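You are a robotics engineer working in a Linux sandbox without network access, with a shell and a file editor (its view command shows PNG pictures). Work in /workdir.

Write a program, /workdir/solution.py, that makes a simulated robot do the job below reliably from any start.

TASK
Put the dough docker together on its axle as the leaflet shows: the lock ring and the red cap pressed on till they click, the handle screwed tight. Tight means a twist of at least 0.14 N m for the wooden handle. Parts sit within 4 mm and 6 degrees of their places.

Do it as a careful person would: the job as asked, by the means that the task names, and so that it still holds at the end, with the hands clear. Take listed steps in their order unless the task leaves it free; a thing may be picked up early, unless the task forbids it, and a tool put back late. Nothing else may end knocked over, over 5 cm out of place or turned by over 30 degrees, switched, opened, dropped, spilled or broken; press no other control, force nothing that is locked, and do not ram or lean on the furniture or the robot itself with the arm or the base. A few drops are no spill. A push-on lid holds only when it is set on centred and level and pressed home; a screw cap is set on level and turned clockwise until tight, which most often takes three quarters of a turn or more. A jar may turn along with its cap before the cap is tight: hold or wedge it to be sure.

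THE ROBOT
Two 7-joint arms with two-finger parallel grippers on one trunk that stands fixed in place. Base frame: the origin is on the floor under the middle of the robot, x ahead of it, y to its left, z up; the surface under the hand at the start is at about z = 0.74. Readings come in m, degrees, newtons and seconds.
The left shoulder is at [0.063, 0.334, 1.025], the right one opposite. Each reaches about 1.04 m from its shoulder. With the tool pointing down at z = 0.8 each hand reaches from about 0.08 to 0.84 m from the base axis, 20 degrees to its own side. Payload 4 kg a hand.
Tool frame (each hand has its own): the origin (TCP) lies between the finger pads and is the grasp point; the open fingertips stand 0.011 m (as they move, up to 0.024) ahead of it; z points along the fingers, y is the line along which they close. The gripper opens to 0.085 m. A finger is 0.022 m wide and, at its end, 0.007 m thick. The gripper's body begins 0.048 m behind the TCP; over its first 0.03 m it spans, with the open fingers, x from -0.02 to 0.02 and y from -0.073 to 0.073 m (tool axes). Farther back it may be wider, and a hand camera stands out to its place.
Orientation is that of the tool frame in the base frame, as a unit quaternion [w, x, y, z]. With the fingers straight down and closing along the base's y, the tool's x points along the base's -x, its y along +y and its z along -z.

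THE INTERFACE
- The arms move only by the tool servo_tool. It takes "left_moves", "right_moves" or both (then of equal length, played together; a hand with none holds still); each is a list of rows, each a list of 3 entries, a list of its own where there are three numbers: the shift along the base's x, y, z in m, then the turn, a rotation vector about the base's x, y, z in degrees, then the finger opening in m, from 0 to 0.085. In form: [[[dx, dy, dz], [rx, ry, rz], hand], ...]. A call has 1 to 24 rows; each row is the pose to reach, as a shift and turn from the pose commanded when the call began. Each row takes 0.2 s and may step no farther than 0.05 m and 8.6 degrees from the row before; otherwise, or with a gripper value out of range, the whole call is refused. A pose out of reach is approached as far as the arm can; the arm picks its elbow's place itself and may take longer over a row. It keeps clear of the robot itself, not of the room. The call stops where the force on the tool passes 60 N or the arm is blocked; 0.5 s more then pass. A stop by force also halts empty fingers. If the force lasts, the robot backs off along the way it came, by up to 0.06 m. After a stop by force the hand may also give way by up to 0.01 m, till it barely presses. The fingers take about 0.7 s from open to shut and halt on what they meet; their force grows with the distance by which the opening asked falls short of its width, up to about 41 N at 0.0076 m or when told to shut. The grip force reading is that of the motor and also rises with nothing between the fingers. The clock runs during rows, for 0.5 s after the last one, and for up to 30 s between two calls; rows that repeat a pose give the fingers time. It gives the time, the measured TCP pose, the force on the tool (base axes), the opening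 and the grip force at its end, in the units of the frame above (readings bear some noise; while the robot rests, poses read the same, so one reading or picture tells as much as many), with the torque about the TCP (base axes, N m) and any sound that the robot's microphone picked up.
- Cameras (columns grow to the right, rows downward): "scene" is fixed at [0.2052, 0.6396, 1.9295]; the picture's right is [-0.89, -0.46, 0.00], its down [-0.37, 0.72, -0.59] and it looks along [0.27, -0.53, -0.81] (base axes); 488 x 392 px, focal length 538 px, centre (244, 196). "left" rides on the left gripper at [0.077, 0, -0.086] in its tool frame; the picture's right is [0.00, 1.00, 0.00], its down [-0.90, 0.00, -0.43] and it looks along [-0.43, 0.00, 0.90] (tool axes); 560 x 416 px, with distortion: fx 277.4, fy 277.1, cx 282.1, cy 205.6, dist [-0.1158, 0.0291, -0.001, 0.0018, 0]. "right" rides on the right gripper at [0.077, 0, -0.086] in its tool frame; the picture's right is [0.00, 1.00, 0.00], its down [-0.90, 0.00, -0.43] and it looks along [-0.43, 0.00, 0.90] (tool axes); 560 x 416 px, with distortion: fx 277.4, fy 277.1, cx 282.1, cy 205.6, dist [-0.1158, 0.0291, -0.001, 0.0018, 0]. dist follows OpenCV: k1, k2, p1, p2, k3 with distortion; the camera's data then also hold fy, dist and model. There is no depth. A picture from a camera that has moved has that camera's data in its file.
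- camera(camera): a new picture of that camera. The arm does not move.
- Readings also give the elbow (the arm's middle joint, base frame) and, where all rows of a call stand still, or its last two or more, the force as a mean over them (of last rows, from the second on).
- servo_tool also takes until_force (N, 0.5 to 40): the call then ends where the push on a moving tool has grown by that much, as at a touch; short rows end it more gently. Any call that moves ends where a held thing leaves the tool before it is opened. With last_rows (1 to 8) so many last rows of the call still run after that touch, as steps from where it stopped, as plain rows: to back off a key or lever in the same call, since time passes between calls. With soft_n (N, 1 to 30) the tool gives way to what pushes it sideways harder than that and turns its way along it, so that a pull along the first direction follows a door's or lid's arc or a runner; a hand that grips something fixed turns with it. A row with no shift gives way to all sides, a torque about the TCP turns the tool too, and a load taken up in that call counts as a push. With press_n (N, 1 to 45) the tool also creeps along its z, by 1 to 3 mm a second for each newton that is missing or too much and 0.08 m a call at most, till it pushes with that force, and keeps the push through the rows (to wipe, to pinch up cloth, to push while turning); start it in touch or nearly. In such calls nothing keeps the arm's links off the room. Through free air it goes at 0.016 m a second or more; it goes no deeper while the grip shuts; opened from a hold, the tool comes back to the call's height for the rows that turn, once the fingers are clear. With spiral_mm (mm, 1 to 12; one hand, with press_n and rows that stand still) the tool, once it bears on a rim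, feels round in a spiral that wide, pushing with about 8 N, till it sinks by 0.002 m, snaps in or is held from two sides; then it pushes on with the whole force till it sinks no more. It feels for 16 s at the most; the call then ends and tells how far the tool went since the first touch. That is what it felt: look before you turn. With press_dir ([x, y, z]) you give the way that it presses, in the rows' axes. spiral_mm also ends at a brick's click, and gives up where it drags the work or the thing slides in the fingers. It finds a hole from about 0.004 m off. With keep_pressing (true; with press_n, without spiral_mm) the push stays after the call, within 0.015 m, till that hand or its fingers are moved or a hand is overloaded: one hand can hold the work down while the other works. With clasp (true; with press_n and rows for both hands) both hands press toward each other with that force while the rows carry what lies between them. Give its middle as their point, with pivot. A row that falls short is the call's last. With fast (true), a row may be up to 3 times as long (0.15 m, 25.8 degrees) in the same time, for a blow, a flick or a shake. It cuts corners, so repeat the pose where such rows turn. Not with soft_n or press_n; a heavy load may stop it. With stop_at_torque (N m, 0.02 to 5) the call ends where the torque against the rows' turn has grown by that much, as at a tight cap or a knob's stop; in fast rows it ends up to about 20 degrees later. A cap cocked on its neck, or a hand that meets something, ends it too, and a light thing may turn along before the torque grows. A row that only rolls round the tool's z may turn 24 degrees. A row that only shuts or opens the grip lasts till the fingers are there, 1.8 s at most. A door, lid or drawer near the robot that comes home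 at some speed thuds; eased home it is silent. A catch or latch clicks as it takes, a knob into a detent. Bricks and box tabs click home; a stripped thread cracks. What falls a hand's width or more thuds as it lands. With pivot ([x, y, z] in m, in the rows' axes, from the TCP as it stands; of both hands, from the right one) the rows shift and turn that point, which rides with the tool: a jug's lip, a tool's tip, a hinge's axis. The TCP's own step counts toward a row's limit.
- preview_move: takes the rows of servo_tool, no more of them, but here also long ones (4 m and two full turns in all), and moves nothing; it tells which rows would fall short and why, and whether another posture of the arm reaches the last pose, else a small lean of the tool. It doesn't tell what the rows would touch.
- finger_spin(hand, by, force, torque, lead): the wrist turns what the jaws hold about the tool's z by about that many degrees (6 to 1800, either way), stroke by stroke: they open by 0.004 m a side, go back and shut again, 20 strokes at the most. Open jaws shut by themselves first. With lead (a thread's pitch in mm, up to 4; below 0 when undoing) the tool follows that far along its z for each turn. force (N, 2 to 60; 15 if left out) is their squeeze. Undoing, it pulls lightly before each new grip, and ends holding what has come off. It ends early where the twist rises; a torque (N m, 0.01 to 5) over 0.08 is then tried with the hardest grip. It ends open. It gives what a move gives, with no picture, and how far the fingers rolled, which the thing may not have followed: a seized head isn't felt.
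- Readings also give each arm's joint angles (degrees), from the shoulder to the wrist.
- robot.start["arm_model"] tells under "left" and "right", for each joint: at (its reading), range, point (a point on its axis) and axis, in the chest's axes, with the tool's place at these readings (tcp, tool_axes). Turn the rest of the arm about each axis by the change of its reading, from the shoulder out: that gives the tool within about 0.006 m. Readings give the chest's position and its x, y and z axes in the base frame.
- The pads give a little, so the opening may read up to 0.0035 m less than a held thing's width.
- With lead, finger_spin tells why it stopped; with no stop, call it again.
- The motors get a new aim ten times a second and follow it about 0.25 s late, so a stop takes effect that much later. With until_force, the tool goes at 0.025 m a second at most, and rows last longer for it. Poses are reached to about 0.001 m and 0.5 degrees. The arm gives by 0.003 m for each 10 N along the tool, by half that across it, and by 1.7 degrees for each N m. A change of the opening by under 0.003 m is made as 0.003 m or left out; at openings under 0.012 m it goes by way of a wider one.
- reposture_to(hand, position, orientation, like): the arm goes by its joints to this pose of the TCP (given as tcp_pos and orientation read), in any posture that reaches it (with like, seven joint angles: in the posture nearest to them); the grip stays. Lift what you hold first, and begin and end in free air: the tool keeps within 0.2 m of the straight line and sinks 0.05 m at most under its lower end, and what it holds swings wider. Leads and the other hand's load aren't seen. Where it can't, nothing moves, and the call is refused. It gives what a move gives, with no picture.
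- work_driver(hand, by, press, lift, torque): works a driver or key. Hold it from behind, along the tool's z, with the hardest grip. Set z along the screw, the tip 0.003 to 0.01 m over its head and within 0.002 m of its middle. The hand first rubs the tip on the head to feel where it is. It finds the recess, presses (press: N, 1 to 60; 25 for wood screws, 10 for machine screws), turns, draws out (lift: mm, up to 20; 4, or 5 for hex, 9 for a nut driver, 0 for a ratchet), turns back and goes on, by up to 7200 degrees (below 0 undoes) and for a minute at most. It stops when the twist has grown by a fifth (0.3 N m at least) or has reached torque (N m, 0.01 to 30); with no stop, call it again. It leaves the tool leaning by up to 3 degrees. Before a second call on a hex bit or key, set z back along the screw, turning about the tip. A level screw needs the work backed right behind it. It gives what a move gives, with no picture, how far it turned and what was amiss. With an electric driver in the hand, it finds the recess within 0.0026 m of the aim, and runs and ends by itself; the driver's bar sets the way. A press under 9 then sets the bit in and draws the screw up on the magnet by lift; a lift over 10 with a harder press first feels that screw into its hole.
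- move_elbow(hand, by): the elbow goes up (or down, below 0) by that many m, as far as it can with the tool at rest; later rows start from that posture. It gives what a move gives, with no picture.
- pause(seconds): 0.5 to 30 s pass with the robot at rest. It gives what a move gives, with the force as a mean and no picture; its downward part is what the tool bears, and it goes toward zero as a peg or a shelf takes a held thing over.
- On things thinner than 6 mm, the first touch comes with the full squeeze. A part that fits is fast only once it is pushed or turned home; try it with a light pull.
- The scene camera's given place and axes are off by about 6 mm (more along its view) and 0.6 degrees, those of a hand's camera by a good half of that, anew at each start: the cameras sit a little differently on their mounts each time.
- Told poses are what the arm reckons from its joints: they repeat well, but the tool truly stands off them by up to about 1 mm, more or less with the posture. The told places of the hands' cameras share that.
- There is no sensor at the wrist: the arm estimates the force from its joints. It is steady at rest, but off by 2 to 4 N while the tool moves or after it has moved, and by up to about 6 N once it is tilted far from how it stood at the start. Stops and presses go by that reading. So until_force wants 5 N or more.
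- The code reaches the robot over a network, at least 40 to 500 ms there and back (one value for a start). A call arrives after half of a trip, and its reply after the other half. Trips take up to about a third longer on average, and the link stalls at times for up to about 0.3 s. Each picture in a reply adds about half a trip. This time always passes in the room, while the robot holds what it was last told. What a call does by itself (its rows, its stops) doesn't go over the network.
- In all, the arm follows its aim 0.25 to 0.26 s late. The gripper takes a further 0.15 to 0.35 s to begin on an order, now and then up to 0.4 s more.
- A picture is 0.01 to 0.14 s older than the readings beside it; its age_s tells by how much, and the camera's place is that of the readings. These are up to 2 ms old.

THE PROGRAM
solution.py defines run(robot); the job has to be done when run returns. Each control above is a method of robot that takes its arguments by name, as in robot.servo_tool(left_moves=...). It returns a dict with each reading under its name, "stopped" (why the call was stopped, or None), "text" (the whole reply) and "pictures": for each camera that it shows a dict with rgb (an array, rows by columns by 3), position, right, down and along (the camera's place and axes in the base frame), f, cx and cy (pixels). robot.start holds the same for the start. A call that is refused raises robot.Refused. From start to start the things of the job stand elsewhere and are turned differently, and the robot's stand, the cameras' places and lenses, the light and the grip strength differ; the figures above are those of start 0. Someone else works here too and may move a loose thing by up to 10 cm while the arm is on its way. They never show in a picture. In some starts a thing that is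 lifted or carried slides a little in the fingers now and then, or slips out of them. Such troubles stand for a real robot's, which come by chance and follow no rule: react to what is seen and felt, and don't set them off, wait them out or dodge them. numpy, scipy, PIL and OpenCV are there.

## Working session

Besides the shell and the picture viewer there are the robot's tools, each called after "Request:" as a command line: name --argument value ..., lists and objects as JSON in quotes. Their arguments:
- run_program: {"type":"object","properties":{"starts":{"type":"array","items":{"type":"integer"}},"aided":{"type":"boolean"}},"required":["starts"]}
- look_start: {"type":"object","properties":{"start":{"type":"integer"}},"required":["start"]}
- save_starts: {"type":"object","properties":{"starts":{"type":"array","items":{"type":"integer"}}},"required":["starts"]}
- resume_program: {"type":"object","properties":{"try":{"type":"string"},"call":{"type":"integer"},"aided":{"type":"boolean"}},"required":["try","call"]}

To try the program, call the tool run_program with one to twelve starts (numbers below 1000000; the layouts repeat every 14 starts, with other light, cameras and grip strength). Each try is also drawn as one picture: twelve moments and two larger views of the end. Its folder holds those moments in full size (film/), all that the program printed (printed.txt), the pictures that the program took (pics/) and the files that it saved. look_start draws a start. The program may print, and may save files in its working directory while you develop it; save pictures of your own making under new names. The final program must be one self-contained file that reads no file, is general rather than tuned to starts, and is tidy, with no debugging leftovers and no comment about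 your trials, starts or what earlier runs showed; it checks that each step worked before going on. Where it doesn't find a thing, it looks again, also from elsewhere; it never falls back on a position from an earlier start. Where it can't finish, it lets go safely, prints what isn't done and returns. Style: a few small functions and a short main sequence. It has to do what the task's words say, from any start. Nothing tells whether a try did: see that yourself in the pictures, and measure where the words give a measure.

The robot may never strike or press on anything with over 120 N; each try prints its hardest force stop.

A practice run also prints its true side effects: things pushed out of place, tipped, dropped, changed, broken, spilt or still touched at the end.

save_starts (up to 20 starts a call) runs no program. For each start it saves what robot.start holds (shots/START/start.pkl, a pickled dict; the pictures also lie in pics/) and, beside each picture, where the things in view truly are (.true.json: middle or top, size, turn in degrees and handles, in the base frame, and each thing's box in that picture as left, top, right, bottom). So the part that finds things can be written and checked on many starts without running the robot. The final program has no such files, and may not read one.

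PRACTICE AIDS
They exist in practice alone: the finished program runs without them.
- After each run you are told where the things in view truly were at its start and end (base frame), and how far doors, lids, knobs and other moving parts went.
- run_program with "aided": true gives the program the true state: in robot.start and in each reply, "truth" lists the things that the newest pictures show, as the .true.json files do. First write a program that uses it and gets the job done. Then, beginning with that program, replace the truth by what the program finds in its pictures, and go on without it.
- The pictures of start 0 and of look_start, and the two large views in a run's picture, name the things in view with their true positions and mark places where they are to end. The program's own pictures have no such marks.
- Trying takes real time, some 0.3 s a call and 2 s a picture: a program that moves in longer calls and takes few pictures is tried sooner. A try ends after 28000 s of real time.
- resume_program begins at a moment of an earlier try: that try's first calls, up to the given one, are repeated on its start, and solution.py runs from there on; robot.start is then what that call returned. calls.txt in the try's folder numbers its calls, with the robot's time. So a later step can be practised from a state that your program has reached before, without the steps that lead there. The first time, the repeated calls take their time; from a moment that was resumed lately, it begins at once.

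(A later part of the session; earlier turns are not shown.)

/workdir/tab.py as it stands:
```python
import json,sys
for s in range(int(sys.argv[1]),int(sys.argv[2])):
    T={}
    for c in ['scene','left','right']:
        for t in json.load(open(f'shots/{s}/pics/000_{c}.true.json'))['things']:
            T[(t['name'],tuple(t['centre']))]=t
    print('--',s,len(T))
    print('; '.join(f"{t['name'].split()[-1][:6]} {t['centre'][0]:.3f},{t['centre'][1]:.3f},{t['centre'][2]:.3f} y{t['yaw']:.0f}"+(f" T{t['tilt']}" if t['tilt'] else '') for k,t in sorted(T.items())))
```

```bash
cd /workdir; cat > lib0.py <<'E'
import numpy as np, cv2, pickle
from scipy.spatial.transform import Rotation as Rot
def Rq(q): return Rot.from_quat([q[1],q[2],q[3],q[0]])
DOWN=Rot.from_matrix([[-1,0,0],[0,1,0],[0,0,-1]])
def ray(p,uv):
    uv=np.array(uv,float).reshape(-1,1,2)
    K=np.array([[p['f'],0,p['cx']],[0,p.get('fy',p['f']),p['cy']],[0,0,1]])
    n=cv2.undistortPoints(uv,K,np.array(p.get('dist',np.zeros(5)),float)).reshape(-1,2)
    return n[:,:1]*np.array(p['right'])+n[:,1:]*np.array(p['down'])+np.array(p['along'])
def onz(p,uv,z):
    d=ray(p,uv); o=np.array(p['position'])
    return o+d*((z-o[2])/d[:,2])[:,None]
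class Arm:
    def __init__(s,robot,h):
        s.r=robot;s.h=h;s.st=robot.start;s.gap=0.085
    @property
    def p(s): return np.array(s.st[s.h+'_tcp_pos'])
    @property
    def R(s): return Rq(s.st[s.h+'_orientation'])
    def go(s,p=None,R=None,gap=None,**kw):
        if gap is not None: s.gap=gap
        p=s.p if p is None else np.array(p,float); R=s.R if R is None else R
        while True:
            d=p-s.p; w=(R*s.R.inv()).as_rotvec(degrees=True)
            n=max(1,int(np.ceil(max(np.linalg.norm(d)/0.04,np.linalg.norm(w)/8))))
            rows=[[list(d*i/n),list(w*i/n),s.gap] for i in range(1,min(n,24)+1)]
            s.st=s.r.servo_tool(**{s.h+'_moves':rows},**kw)
            if n<=24 or s.st['stopped']: return s.st
    def pic(s,name=None):
        r=s.r.camera(camera=s.h); p=r['pictures'][s.h]
        if name: pickle.dump(dict(pic=p,p=s.p,q=s.st[s.h+'_orientation'],gap=s.st[s.h+'_finger_gap']),open(name+'.pkl','wb'))
        return p
E
python3 -c "
from lib0 import *
d=pickle.load(open('shots/0/start.pkl','rb'))
p=d['pictures']['scene']
print(onz(p,np.array([[327,587],[540,340],[213,735],[487,892],[625,240]])/2.5,0.752))
p=d['pictures']['right']
print(onz(p,np.array([[648,732],[1142,748],[358,319]])/2.5,0.752))
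p=d['pictures']['scene']
for z in [0.95,1.0,1.03]: print(onz(p,np.array([[155,368],[418,122]])/2.5,z))
"
```

```text
[[ 0.80300815  0.11262756  0.752     ]
 [ 0.77399652 -0.28906445  0.752     ]
 [ 0.80547146  0.30157127  0.752     ]
 [ 0.49485075  0.31432238  0.752     ]
 [ 0.76105465 -0.48667916  0.752     ]]
[[ 0.79204067 -0.32173641  0.752     ]
 [ 0.82139708  0.104006    0.752     ]
 [ 0.46091864 -0.49098906  0.752     ]]
[[ 0.99216136  0.06902817  0.95      ]
 [ 0.96209252 -0.36179916  0.95      ]]
[[ 0.95198977  0.09815384  1.        ]
 [ 0.92345585 -0.31068129  1.        ]]
[[ 0.92788682  0.11562924  1.03      ]
 [ 0.90027384 -0.28001056  1.03      ]]
```

```bash
cd /workdir; cat lib0.py > solution.py; cat >> solution.py <<'E'
def run(robot):
    a=Arm(robot,'right'); l=Arm(robot,'left')
    l.go([0.35,0.4,1.13]); a.st=l.st
    def look(target,tilt,dist,name):
        R=Rot.from_euler('y',-tilt,degrees=True)*DOWN
        al=R.apply([-0.43,0,0.903])
        cam=np.array(target)-al*dist
        p=cam-R.apply([0.077,0,-0.086])
        a.go(p,R); print(name,p,a.p,a.st['stopped']); a.pic(name)
    a.go([0.6,-0.27,1.1])
    i=0
    for y in [-0.24,-0.11,0.02]:
        look([0.91+0.06*(y+0.1),y,0.945],30,0.17,f'leaf{i}'); i+=1
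    for y in [0.04,-0.0]:
        look([0.865+0.06*(y+0.1),y,0.865],20,0.17,f'leaf{i}'); i+=1
    a.go([0.76,0,1.03]); a.go([0.76,-0.23,1.03])
    for y in [-0.24,-0.2]:
        look([0.865+0.06*(y+0.1),y,0.865],10,0.18,f'leaf{i}'); i+=1
    look([0.82,-0.24,0.80],0,0.22,f'leaf{i}'); i+=1
    a.go([0.76,-0.23,1.03]);a.go([0.76,0.03,1.03])
    look([0.835,0.03,0.80],10,0.17,f'leaf{i}'); i+=1
    a.go([0.7,0.03,1.05])
E
```

```text
(no output)
```

Request:
run_program --starts '[0]'

```text
start 0: the program ran to its end; ended at 26 s after 25 calls; force stops 0; side effects: none; picture: runs/002_start0/film.png
truly, at the start (base frame, m): brass collar middle [0.439, -0.289, 0.744], turned -52.0 degrees; brass collar middle [0.551, -0.163, 0.756], turned -151.0 degrees; square core middle [0.72, -0.228, 0.805], turned -93.0 degrees; spiked wheel middle [0.723, -0.143, 0.757], turned -23.0 degrees; spacer ring middle [0.715, -0.308, 0.757], turned -93.0 degrees; spiked wheel middle [0.816, 0.231, 0.756], turned 10.0 degrees; spacer ring middle [0.581, -0.436, 0.757], turned 67.0 degrees; spiked wheel middle [0.729, 0.253, 0.757], turned 114.0 degrees; spacer ring middle [0.646, -0.157, 0.757], turned 39.0 degrees; spiked wheel middle [0.596, -0.004, 0.757], turned 21.0 degrees; spacer ring middle [0.669, -0.44, 0.757], turned -146.0 degrees; spiked wheel middle [0.608, 0.13, 0.757], turned -134.0 degrees; lock ring middle [0.739, 0.124, 0.756], turned 21.0 degrees; wooden handle middle [0.61, -0.278, 0.764], turned -111.0 degrees; handle cap middle [0.499, -0.182, 0.76], turned -86.0 degrees; docker axle middle [0.656, -0.104, 0.856], turned -93.0 degrees
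truly, at the end (base frame, m): brass collar middle [0.439, -0.289, 0.744], turned -52.0 degrees; brass collar middle [0.551, -0.163, 0.756], turned -151.0 degrees; square core middle [0.72, -0.228, 0.805], turned -93.0 degrees; spiked wheel middle [0.723, -0.143, 0.757], turned -23.0 degrees; spacer ring middle [0.715, -0.308, 0.757], turned -93.0 degrees; spiked wheel middle [0.816, 0.231, 0.756], turned 10.0 degrees; spacer ring middle [0.581, -0.436, 0.757], turned 67.0 degrees; spiked wheel middle [0.729, 0.253, 0.757], turned 114.0 degrees; spacer ring middle [0.646, -0.157, 0.757], turned 39.0 degrees; spiked wheel middle [0.596, -0.004, 0.757], turned 21.0 degrees; spacer ring middle [0.669, -0.44, 0.757], turned -146.0 degrees; spiked wheel middle [0.608, 0.13, 0.757], turned -134.0 degrees; lock ring middle [0.739, 0.124, 0.756], turned 21.0 degrees; wooden handle middle [0.61, -0.278, 0.764], turned -111.0 degrees; handle cap middle [0.499, -0.182, 0.76], turned -86.0 degrees; docker axle middle [0.656, -0.104, 0.856], turned -93.0 degrees
leaf0 [ 0.8712225  -0.24        1.00541538] [ 0.8707 -0.2396  1.0051] None
leaf1 [ 0.8790225  -0.11        1.00541538] [ 0.8775 -0.1217  1.0053] None
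leaf2 [0.8868225  0.02       1.00541538] [ 0.8763 -0.1104  1.005 ] None
leaf3 [0.85397502 0.04       0.92977253] [ 0.8731 -0.1018  0.9997] None
leaf4 [ 0.85157502 -0.          0.92977253] [ 0.8702 -0.0938  0.9935] None
leaf5 [ 0.84291505 -0.24        0.94030773] [ 0.8266 -0.2385  0.9579] None
leaf6 [ 0.84531505 -0.2         0.94030773] [ 0.8261 -0.2376  0.9568] None
leaf7 [ 0.8024  -0.24     0.91266] [ 0.8254 -0.2381  0.9566] None
leaf8 [0.82711776 0.03       0.8671616 ] [ 0.7608 -0.0822  1.0196] None
```

```bash
cd /workdir; ls -R runs/002_start0 | head -70; cat runs/002_start0/calls.txt | cut -c1-250
```

```text
runs/002_start0:
calls.txt
film
film.png
leaf0.pkl
leaf1.pkl
leaf2.pkl
leaf3.pkl
leaf4.pkl
leaf5.pkl
leaf6.pkl
leaf7.pkl
leaf8.pkl
pics
printed.txt
solution.py

runs/002_start0/film:
00_0s.png
01_0s.png
02_7s.png
03_7s.png
04_13s.png
05_13s.png
06_19s.png
07_19s.png
08_25s.png
09_25s.png
10_26s.png
11_26s.png

runs/002_start0/pics:
000_left.json
000_left.png
000_right.json
000_right.png
000_scene.json
000_scene.png
005_right.json
005_right.png
007_right.json
007_right.png
009_right.json
009_right.png
011_right.json
011_right.png
013_right.json
013_right.png
019_right.json
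019_right.png
021_right.json
021_right.png
023_right.json
023_right.png
028_right.json
028_right.png
1 3.2 s servo_tool
2 4.8 s servo_tool
3 7.1 s servo_tool
4 7.2 s camera
5 8.8 s servo_tool
6 8.9 s camera
7 9.8 s servo_tool
8 9.9 s camera
9 10.8 s servo_tool
10 10.8 s camera
11 11.7 s servo_tool
12 11.7 s camera
13 13.4 s servo_tool
14 16.0 s servo_tool
15 19.0 s servo_tool
16 19.1 s camera
17 19.9 s servo_tool
18 20.0 s camera
19 20.9 s servo_tool
20 20.9 s camera
21 22.4 s servo_tool
22 23.9 s servo_tool
23 24.9 s servo_tool
24 24.9 s camera
25 26.2 s servo_tool
```

View /workdir/runs/002_start0/film.png

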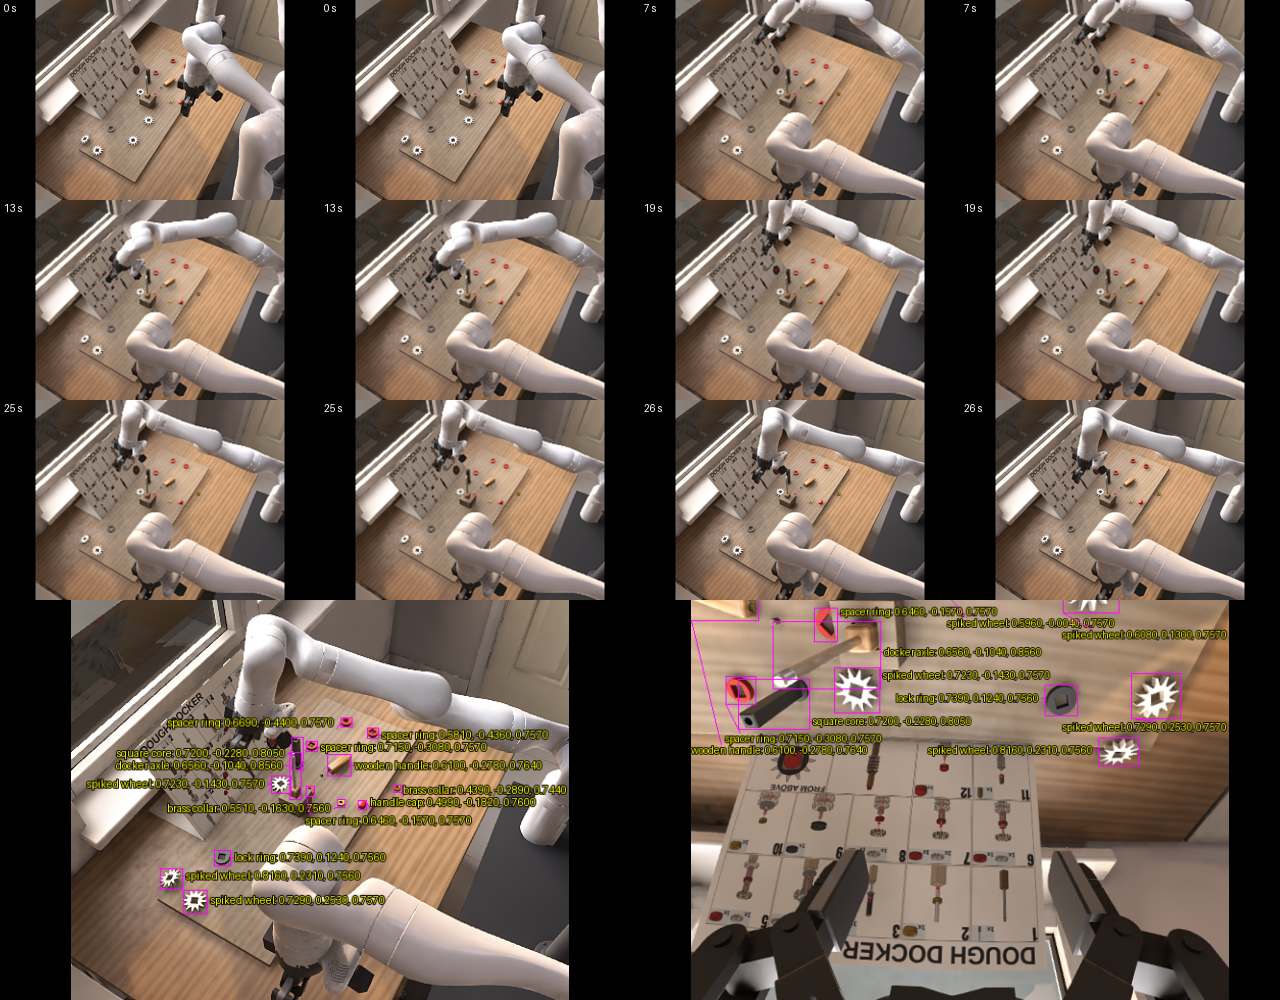

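```bash
cd /workdir; python3 -c "
import pickle,cv2
for i in range(9):
    d=pickle.load(open(f'runs/002_start0/leaf{i}.pkl','rb'))
    im=d['pic']['rgb'][::-1,::-1,::-1].copy()
    cv2.imwrite(f'v/leaf{i}.png',cv2.resize(im,None,fx=2.5,fy=2.5,interpolation=cv2.INTER_CUBIC))
"
```

```text
(no output)
```

View /workdir/v/leaf1.png

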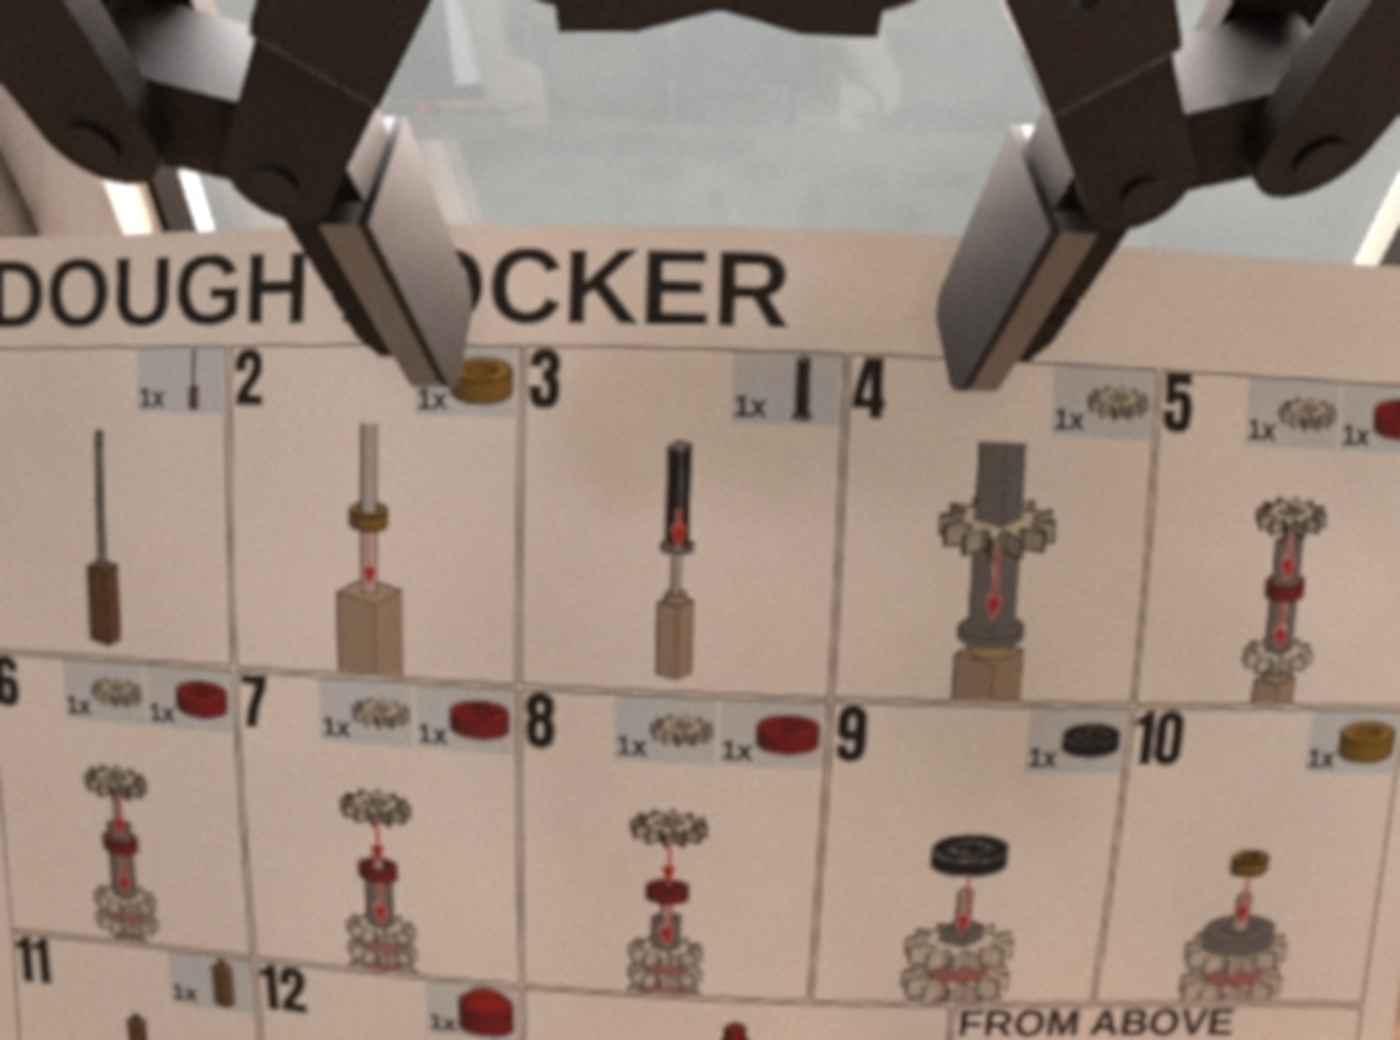

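View /workdir/v/leaf5.png

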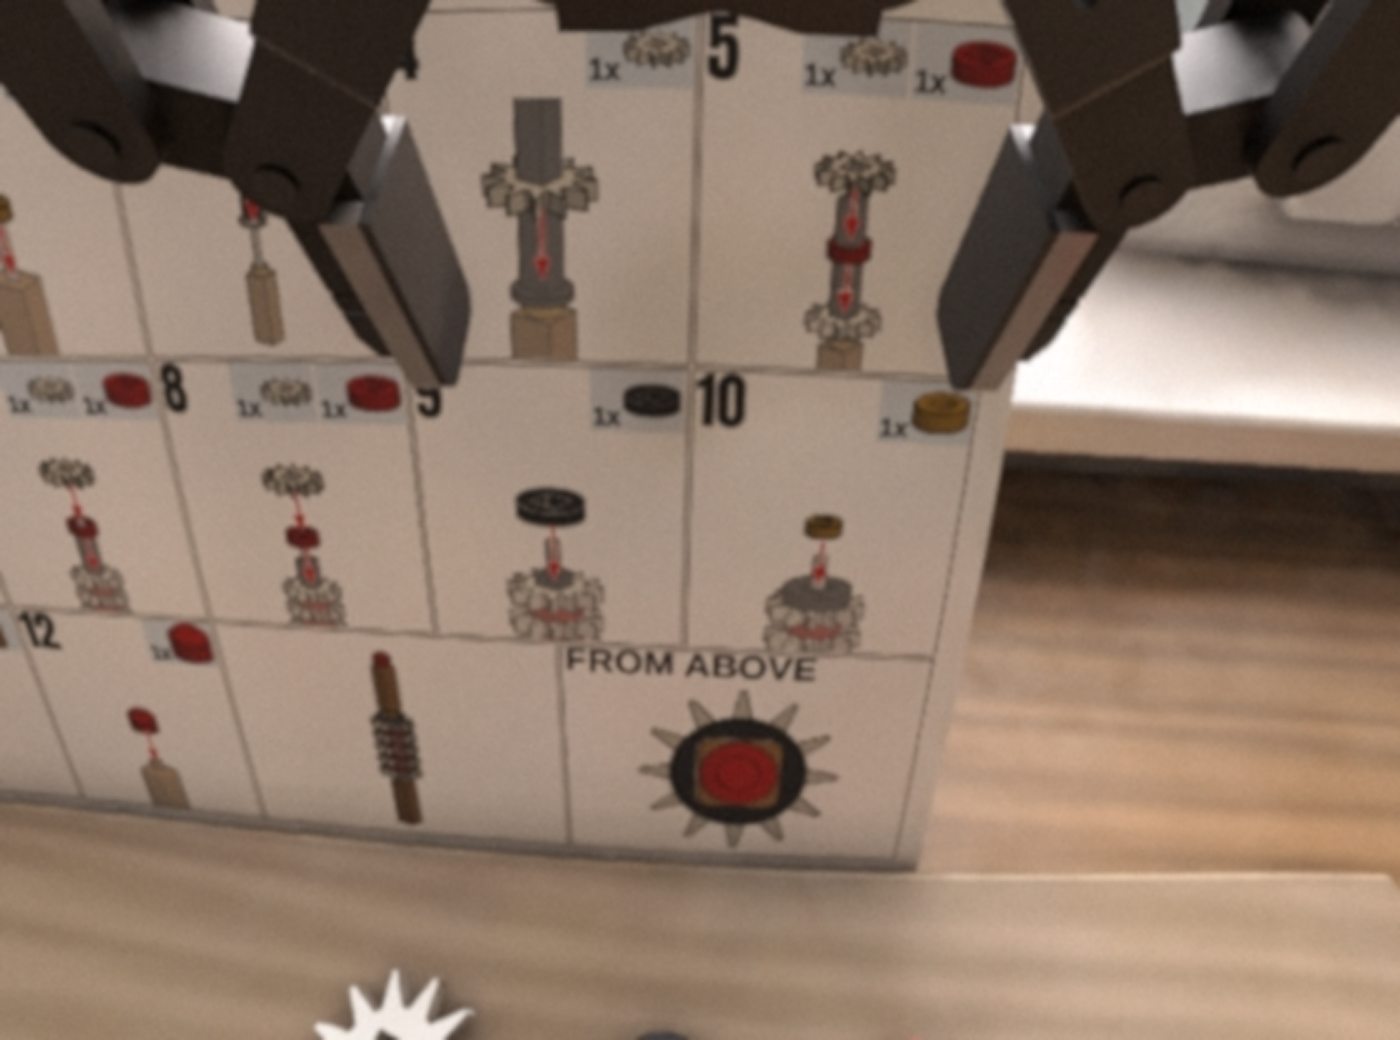

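```bash
cd /workdir
cat > kin.py <<'E'
from lib0 import *
d=pickle.load(open('shots/0/start.pkl','rb'))
for h in ['left','right']:
    m=d['arm_model'][h]
    P=np.array(m['point']);A=np.array(m['axis'])
    def fk(q):
        R=Rot.identity();t=np.zeros(3);pts=[]
        for i in range(7):
            pts.append(R.apply(P[i])+t)
            Ri=Rot.from_rotvec(A[i]/np.linalg.norm(A[i])*np.radians(q[i]-m['at'][i]))
            t=t+R.apply(P[i]-Ri.apply(P[i])); R=R*Ri
        return R.apply(m['tcp'])+t, R.as_matrix()@np.array(m['tool_axes']).T, np.array(pts)
    for q in ([0]*7,[0,60,0,2,0,90,0]):
        p,R,pts=fk(q); print(h,q,p.round(4),'\n',R.round(2),'\n',pts.round(4), np.linalg.norm(pts[5]-pts[1]))
E
python3 kin.py
cat lib0.py > solution.py; cat >> solution.py <<'E'
def tool(az,tilt):
    return Rot.from_euler('z',az,degrees=True)*Rot.from_euler('y',-tilt,degrees=True)*Rot.from_matrix([[1,0,0],[0,-1,0],[0,0,-1]])
def run(robot):
    a=Arm(robot,'right'); l=Arm(robot,'left')
    print(robot.start['truth'][:2] if 'truth' in robot.start else None)
    l.go([0.35,0.4,1.05],tool(-60,0)); l.go([0.4,0.4,1.05],tool(0,20)); a.st=l.st
    a.go([0.4,-0.35,1.05],tool(60,0)); a.go([0.45,-0.35,1.05],tool(0,20))
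    print(a.st['text'])
    def look(a,p,az,tilt,name,gap=None):
        a.go(p,tool(az,tilt),gap); print(name,p,a.p,a.st['stopped'],a.st[a.h+'_joint angles'],a.st[a.h+'_force'],a.st[a.h+'_moment']); a.pic(name)
    look(a,[0.6,-0.3,1.03],0,20,'sv0')
    look(a,[0.6,-0.1,1.03],15,20,'sv1')
    look(a,[0.64,-0.104,0.99],20,20,'tip0')
    look(a,[0.62,-0.115,0.97],20,60,'tip1')
    look(a,[0.6,-0.13,0.90],20,70,'blk0')
    a.go([0.5,-0.2,0.9],tool(0,20))
    look(a,[0.499,-0.182,0.795],0,20,'cap')
    look(a,[0.551,-0.163,0.785],0,20,'col')
    a.go([0.5,-0.2,0.83])
    look(a,[0.439,-0.289,0.77],0,20,'colflip')
    a.go([0.5,-0.3,0.83])
    look(a,[0.61,-0.278,0.81],0,20,'han0')
    a.go([0.5,-0.3,0.83],tool(45,30))
    look(a,[0.6,-0.33,0.80],70,50,'han1')
    a.go([0.6,-0.36,0.85],tool(0,20))
    look(a,[0.669,-0.44,0.79],0,20,'spa')
    a.go([0.669,-0.44,0.9])
    look(a,[0.72,-0.228,0.885],0,20,'core0')
    look(a,[0.67,-0.25,0.885],20,45,'core1')
    for g in [0.06,0.04,0.02,0.0]:
        a.go(gap=g);look(a,[0.67,-0.25,0.885],20,45,f'gap{int(g*1000)}')
    r=robot.camera(camera='scene')
    a.go([0.45,-0.4,1.0],tool(0,20),0.085); l.st=a.st
    look(l,[0.6,0.3,1.03],0,20,'sv2')
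    look(l,[0.6,0.1,1.03],-15,20,'sv3')
    look(l,[0.608,0.13,0.79],-15,20,'wheel')
    l.go([0.7,0.124,0.83])
    look(l,[0.739,0.124,0.79],-15,20,'lock')
    l.go([0.7,0.2,0.85])
    look(l,[0.80,0.231,0.82],-15,20,'wtilt')
    l.go([0.6,0.2,0.9])
    print(robot.preview_move(left_moves=[[[0.3,0,0],[0,0,0],0.085],[[0.4,0,0.1],[0,0,0],0.085]]))
E
```

```text
left [0, 0, 0, 0, 0, 0, 0] [0.06   0.3287 1.0446] 
 [[-1. -0. -0.]
 [ 0. -1. -0.]
 [-0. -0.  1.]] 
 [[ 0.06    0.33   -0.1284]
 [ 0.06    0.3354  0.    ]
 [ 0.06    0.3418  0.2104]
 [ 0.06    0.3354  0.4207]
 [ 0.0599  0.329   0.6291]
 [ 0.06    0.3288  0.7351]
 [ 0.06    0.3287  0.9025]] 0.7351792295061004
left [0, 60, 0, 2, 0, 90, 0] [0.8472 0.3287 0.0847] 
 [[ 0.88 -0.    0.47]
 [-0.   -1.   -0.  ]
 [ 0.47  0.   -0.88]] 
 [[ 0.06    0.33   -0.1284]
 [ 0.06    0.3354  0.    ]
 [ 0.2422  0.3418  0.1052]
 [ 0.4243  0.3354  0.2104]
 [ 0.6083  0.329   0.3083]
 [ 0.702   0.3288  0.358 ]
 [ 0.7805  0.3286  0.2102]] 0.7350686976602585
right [0, 0, 0, 0, 0, 0, 0] [ 0.06   -0.3286  1.0446] 
 [[-1.  0. -0.]
 [-0. -1. -0.]
 [-0. -0.  1.]] 
 [[ 0.06   -0.33   -0.1284]
 [ 0.06   -0.3353 -0.    ]
 [ 0.06   -0.3418  0.2104]
 [ 0.06   -0.3354  0.4207]
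 [ 0.0599 -0.329   0.6292]
 [ 0.06   -0.3288  0.7351]
 [ 0.06   -0.3286  0.9026]] 0.7351064367605001
right [0, 60, 0, 2, 0, 90, 0] [ 0.8472 -0.3285  0.0847] 
 [[ 0.88  0.    0.47]
 [ 0.   -1.   -0.  ]
 [ 0.47  0.   -0.88]] 
 [[ 0.06   -0.33   -0.1284]
 [ 0.06   -0.3353 -0.    ]
 [ 0.2422 -0.3418  0.1052]
 [ 0.4244 -0.3353  0.2103]
 [ 0.6084 -0.329   0.3082]
 [ 0.7019 -0.3287  0.3579]
 [ 0.7805 -0.3286  0.21  ]] 0.7349985849550082
```

Request:
run_program --starts '[0]' --aided true

```text
start 0: the program ran to its end; ended at 71 s after 64 calls; force stops 0; side effects: none; picture: runs/003_start0/film.png
truly, at the start (base frame, m): brass collar middle [0.439, -0.289, 0.744], turned -52.0 degrees; brass collar middle [0.551, -0.163, 0.756], turned -151.0 degrees; square core middle [0.72, -0.228, 0.805], turned -93.0 degrees; spiked wheel middle [0.723, -0.143, 0.757], turned -23.0 degrees; spacer ring middle [0.715, -0.308, 0.757], turned -93.0 degrees; spiked wheel middle [0.816, 0.231, 0.756], turned 10.0 degrees; spacer ring middle [0.581, -0.436, 0.757], turned 67.0 degrees; spiked wheel middle [0.729, 0.253, 0.757], turned 114.0 degrees; spacer ring middle [0.646, -0.157, 0.757], turned 39.0 degrees; spiked wheel middle [0.596, -0.004, 0.757], turned 21.0 degrees; spacer ring middle [0.669, -0.44, 0.757], turned -146.0 degrees; spiked wheel middle [0.608, 0.13, 0.757], turned -134.0 degrees; lock ring middle [0.739, 0.124, 0.756], turned 21.0 degrees; wooden handle middle [0.61, -0.278, 0.764], turned -111.0 degrees; handle cap middle [0.499, -0.182, 0.76], turned -86.0 degrees; docker axle middle [0.656, -0.104, 0.856], turned -93.0 degrees
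truly, at the end (base frame, m): brass collar middle [0.439, -0.289, 0.744], turned -52.0 degrees; brass collar middle [0.551, -0.163, 0.756], turned -151.0 degrees; square core middle [0.72, -0.228, 0.805], turned -93.0 degrees; spiked wheel middle [0.723, -0.143, 0.757], turned -23.0 degrees; spacer ring middle [0.715, -0.308, 0.757], turned -93.0 degrees; spiked wheel middle [0.816, 0.231, 0.756], turned 10.0 degrees; spacer ring middle [0.581, -0.436, 0.757], turned 67.0 degrees; spiked wheel middle [0.729, 0.253, 0.757], turned 114.0 degrees; spacer ring middle [0.646, -0.157, 0.757], turned 39.0 degrees; spiked wheel middle [0.596, -0.004, 0.757], turned 21.0 degrees; spacer ring middle [0.669, -0.44, 0.757], turned -146.0 degrees; spiked wheel middle [0.608, 0.13, 0.757], turned -134.0 degrees; lock ring middle [0.739, 0.124, 0.756], turned 21.0 degrees; wooden handle middle [0.61, -0.278, 0.764], turned -111.0 degrees; handle cap middle [0.499, -0.182, 0.76], turned -86.0 degrees; docker axle middle [0.656, -0.104, 0.856], turned -93.0 degrees
 would fall short': 'row 1, 2 (row 1: joint 4 at its end (1 is at the shoulder); short by 0.027 m and 0.0 degrees; no clear posture reaches the last pose from here)', 'truth': [{'name': 'brass collar', 'centre': [0.439, -0.289, 0.744], 'size': [0.02, 0.019, 0.008], 'yaw': -52.0, 'tilt': 180, 'foot_top_z': [0.74, 0.748]}, {'name': 'brass collar', 'centre': [0.551, -0.163, 0.756], 'size': [0.02, 0.019, 0.008], 'yaw': -151.0, 'tilt': 0, 'foot_top_z': [0.752, 0.76]}, {'name': 'square core', 'centre': [0.72, -0.228, 0.805], 'size': [0.032, 0.03, 0.105], 'yaw': -93.0, 'tilt': 0, 'foot_top_z': [0.752, 0.857]}, {'name': 'spiked wheel', 'centre': [0.723, -0.143, 0.757], 'size': [0.056, 0.056, 0.01], 'yaw': -23.0, 'tilt': 0, 'foot_top_z':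 [0.752, 0.762]}, {'name': 'spacer ring', 'centre': [0.715, -0.308, 0.757], 'size': [0.032, 0.032, 0.01], 'yaw': -93.0, 'tilt': 0, 'foot_top_z': [0.752, 0.762]}, {'name': 'spiked wheel', 'centre': [0.816, 0.231, 0.756], 'size': [0.056, 0.056, 0.01], 'yaw': 10.0, 'tilt': 25, 'foot_top_z': [0.738, 0.775]}, {'name': 'spacer ring', 'centre': [0.581, -0.436, 0.757], 'size': [0.032, 0.032, 0.01], 'yaw': 67.0, 'tilt': 0, 'foot_top_z': [0.752, 0.762]}, {'name': 'spiked wheel', 'centre': [0.729, 0.253, 0.757], 'size': [0.056, 0.056, 0.01], 'yaw': 114.0, 'tilt': 0, 'foot_top_z': [0.752, 0.762]}, {'name': 'spacer ring', 'centre': [0.646, -0.157, 0.757], 'size': [0.032, 0.032, 0.01], 'yaw': 39.0, 'tilt': 0, 'foot_top_z': [0.752, 0.762]}, {'name': 'spiked wheel', 'centre': [0.596, -0.004, 0.757], 'size': [0.056, 0.056, 0.01], 'yaw': 21.0, 'tilt': 0, 'foot_top_z': [0.752, 0.762]}, {'name': 'spacer ring', 'centre': [0.669, -0.44, 0.757], 'size': [0.032, 0.032, 0.01], 'yaw': -146.0, 'tilt': 0, 'foot_top_z': [0.752, 0.762]}, {'name': 'spiked wheel', 'centre': [0.608, 0.13, 0.757], 'size': [0.056, 0.056, 0.01], 'yaw': -134.0, 'tilt': 0, 'foot_top_z': [0.752, 0.762]}, {'name': 'lock ring', 'centre': [0.739, 0.124, 0.756], 'size': [0.039, 0.039, 0.009], 'yaw': 21.0, 'tilt': 0, 'foot_top_z': [0.752, 0.761]}, {'name': 'wooden handle', 'centre': [0.61, -0.278, 0.764], 'size': [0.025, 0.025, 0.077], 'yaw': -111.0, 'tilt': 91, 'foot_top_z': [0.751, 0.777]}, {'name': 'handle cap', 'centre': [0.499, -0.182, 0.76], 'size': [0.022, 0.022, 0.017], 'yaw': -86.0, 'tilt': 0, 'foot_top_z': [0.752, 0.769]}, {'name': 'docker axle', 'centre': [0.656, -0.104, 0.856], 'size': [0.024, 0.024, 0.209], 'yaw': -93.0, 'tilt': 0, 'foot_top_z': [0.752, 0.961]}], 'pictures': {}}
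```

```bash
cd /workdir; cut -c1-230 runs/003_start0/printed.txt | grep -v '^\[{' | tail -42 | head -41; cat > mont.py <<'E'
import pickle,cv2,sys,numpy as np
# mont.py out dir scale cols crop(x0,y0,x1,y1|all) names...
out,dr,k,cols,crop=sys.argv[1:6]; k=float(k); cols=int(cols); ims=[]
for n in sys.argv[6:]:
    if n.endswith('.png'): im=cv2.imread(f'{dr}/{n}')
    else: im=pickle.load(open(f'{dr}/{n}.pkl','rb'))['pic']['rgb'][...,::-1].copy()
    if crop!='all':
        x0,y0,x1,y1=map(int,crop.split(',')); im=im[y0:y1,x0:x1]
    im=cv2.resize(im,None,fx=k,fy=k,interpolation=cv2.INTER_CUBIC)
    cv2.putText(im,n,(3,14),0,0.5,(0,255,255),1); ims.append(im)
while len(ims)%cols: ims.append(ims[0]*0)
cv2.imwrite(f'v/{out}.png',np.vstack([np.hstack(ims[i:i+cols]) for i in range(0,len(ims),cols)]))
E
python3 mont.py a runs/003_start0 1 3 all sv0 sv1 sv2 sv3 tip0 tip1 blk0 han1 core1
python3 mont.py b runs/003_start0 2.3 3 180,150,390,340 cap col colflip han0 spa core0 wheel lock wtilt
```

```text
left_tcp_pos: [0.4003, 0.4005, 1.0504]
left_orientation: [0.004, 0.985, -0.002, 0.173]
left_force: [0.1, -1.5, 0.0]
left_moment: [0.21, 0.13, 0.08]
left_finger_gap: 0.0853
left_grip_force: 0.0
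left_joint angles: [3.6, -8.0, 18.2, 116.3, -3.7, 52.1, 16.9]
left_elbow: [0.004, 0.3389, 1.442]
right_tcp_pos: [0.4498, -0.3492, 1.05]
right_orientation: [0.0, 0.985, 0.001, 0.174]
right_force: [0.0, 0.4, 1.0]
right_moment: [-0.2, 0.09, -0.04]
right_finger_gap: 0.0853
right_grip_force: 0.0
right_joint angles: [-48.5, -0.8, -43.1, 110.0, -3.1, 50.7, 6.9]
right_elbow: [0.0479, -0.3269, 1.445]
right joints allow a turn about the tool's z of: [180.0, -160.0]
chest position: [-0.0001, 0.0001, 1.0248]
chest axes: [[1.0, 0.0, 0.0], [0.0, 1.0, 0.0], [0.0, 0.0, 1.0]]
sv0 [0.6, -0.3, 1.03] [ 0.5997 -0.3003  1.0295] None [-23.3, 23.9, -39.7, 88.8, 23.3, 54.2, -21.8] [0.1, 0.5, 0.6] [-0.03, 0.13, 0.11]
sv1 [0.6, -0.1, 1.03] [ 0.6004 -0.1004  1.0306] None [0.1, 31.0, -41.6, 79.1, 31.1, 60.0, -31.3] [0.4, -1.1, 2.0] [0.07, 0.26, 0.07]
tip0 [0.64, -0.104, 0.99] [ 0.6395 -0.1032  0.9895] None [-1.4, 37.5, -41.4, 77.1, 33.0, 55.5, -24.1] [-0.5, -0.3, 0.7] [0.06, 0.0, 0.02]
tip1 [0.62, -0.115, 0.97] [ 0.6195 -0.1155  0.9707] None [48.5, 28.8, 35.9, 126.9, 20.3, -34.2, -29.6] [0.9, 2.8, 0.5] [-0.05, 0.18, -0.24]
blk0 [0.6, -0.13, 0.9] [ 0.6007 -0.1303  0.9002] None [38.4, 47.7, 24.5, 137.9, 5.0, -73.5, -18.4] [-0.7, 2.0, 0.9] [0.05, 0.19, -0.17]
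cap [0.499, -0.182, 0.795] [ 0.4985 -0.1829  0.7946] None [33.1, 34.4, 13.0, 122.0, 4.7, 6.0, -28.1] [-0.2, 1.2, 2.8] [-0.11, 0.05, -0.07]
col [0.551, -0.163, 0.785] [ 0.5514 -0.1622  0.7848] None [31.0, 39.5, 11.1, 111.8, 4.0, 10.8, -27.6] [-0.3, 0.3, 0.5] [-0.08, 0.08, 0.06]
colflip [0.439, -0.289, 0.77] [ 0.4387 -0.2884  0.77  ] None [15.3, 34.3, 9.3, 138.9, 10.6, -13.1, -19.4] [1.3, 0.2, -0.3] [0.08, 0.46, 0.04]
han0 [0.61, -0.278, 0.81] [ 0.61   -0.277   0.8088] None [5.3, 38.6, -1.8, 105.4, 11.7, 16.4, -16.8] [-0.4, -0.7, 0.9] [0.08, -0.07, -0.04]
han1 [0.6, -0.33, 0.8] [ 0.6004 -0.3307  0.7994] None [-61.1, 85.0, -76.0, 90.9, 38.3, 45.0, 66.9] [2.7, -0.2, 0.8] [-0.08, 0.26, 0.36]
spa [0.669, -0.44, 0.79] [ 0.6691 -0.4396  0.7891] None [-23.9, 48.5, -19.2, 91.4, 25.2, 23.6, -8.1] [1.0, 1.7, 0.6] [-0.26, 0.24, -0.25]
core0 [0.72, -0.228, 0.885] [ 0.721  -0.2284  0.8837] None [0.8, 45.3, -17.9, 75.1, 24.4, 43.6, -26.8] [1.2, 0.0, 0.6] [-0.09, 0.21, 0.02]
core1 [0.67, -0.25, 0.885] [ 0.6692 -0.2496  0.8859] None [-8.8, 35.4, -13.2, 113.5, 33.0, -13.1, -13.8] [1.0, 0.3, 0.9] [0.08, 0.32, 0.07]
gap60 [0.67, -0.25, 0.885] [ 0.6701 -0.2498  0.8843] None [-8.7, 35.7, -13.1, 113.3, 32.9, -13.1, -13.9] [-0.1, 0.6, 0.7] [0.02, 0.09, 0.01]
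gap40 [0.67, -0.25, 0.885] [ 0.6701 -0.2497  0.8859] None [-10.1, 35.7, -15.0, 112.6, 33.9, -11.3, -14.6] [0.1, 2.1, 0.5] [-0.1, -0.02, -0.26]
gap20 [0.67, -0.25, 0.885] [ 0.6704 -0.25    0.885 ] None [-7.9, 35.5, -12.3, 113.4, 32.2, -13.3, -13.9] [0.5, 1.3, 0.0] [0.02, 0.01, -0.11]
gap0 [0.67, -0.25, 0.885] [ 0.6702 -0.2499  0.8847] None [-8.7, 35.7, -13.1, 113.3, 32.9, -13.1, -13.9] [0.7, 0.1, 0.7] [0.05, 0.11, 0.01]
sv2 [0.6, 0.3, 1.03] [0.5996 0.301  1.0296] None [13.8, 18.9, 13.7, 90.5, -4.6, 50.8, 0.6] [0.4, -0.5, 0.9] [0.14, 0.01, 0.01]
sv3 [0.6, 0.1, 1.03] [0.6003 0.0992 1.0299] None [29.4, 25.3, 7.3, 80.2, -0.5, 55.0, -7.9] [-0.5, 0.8, 1.4] [-0.11, -0.02, -0.09]
wheel [0.608, 0.13, 0.79] [0.6071 0.1305 0.7905] None [23.8, 43.0, 4.3, 100.0, -2.3, 17.1, -4.0] [0.3, -0.5, 0.4] [0.07, 0.05, 0.09]
lock [0.739, 0.124, 0.79] [0.739  0.1242 0.7898] None [18.3, 55.7, 2.7, 69.5, -2.6, 35.1, -0.7] [-0.9, -0.9, 1.8] [0.2, 0.02, 0.07]
wtilt [0.8, 0.231, 0.82] [0.7995 0.2311 0.8204] None [5.7, 58.2, -1.3, 57.4, -2.6, 44.6, 10.6] [-0.6, 0.8, 0.9] [-0.11, -0.09, -0.04]
```

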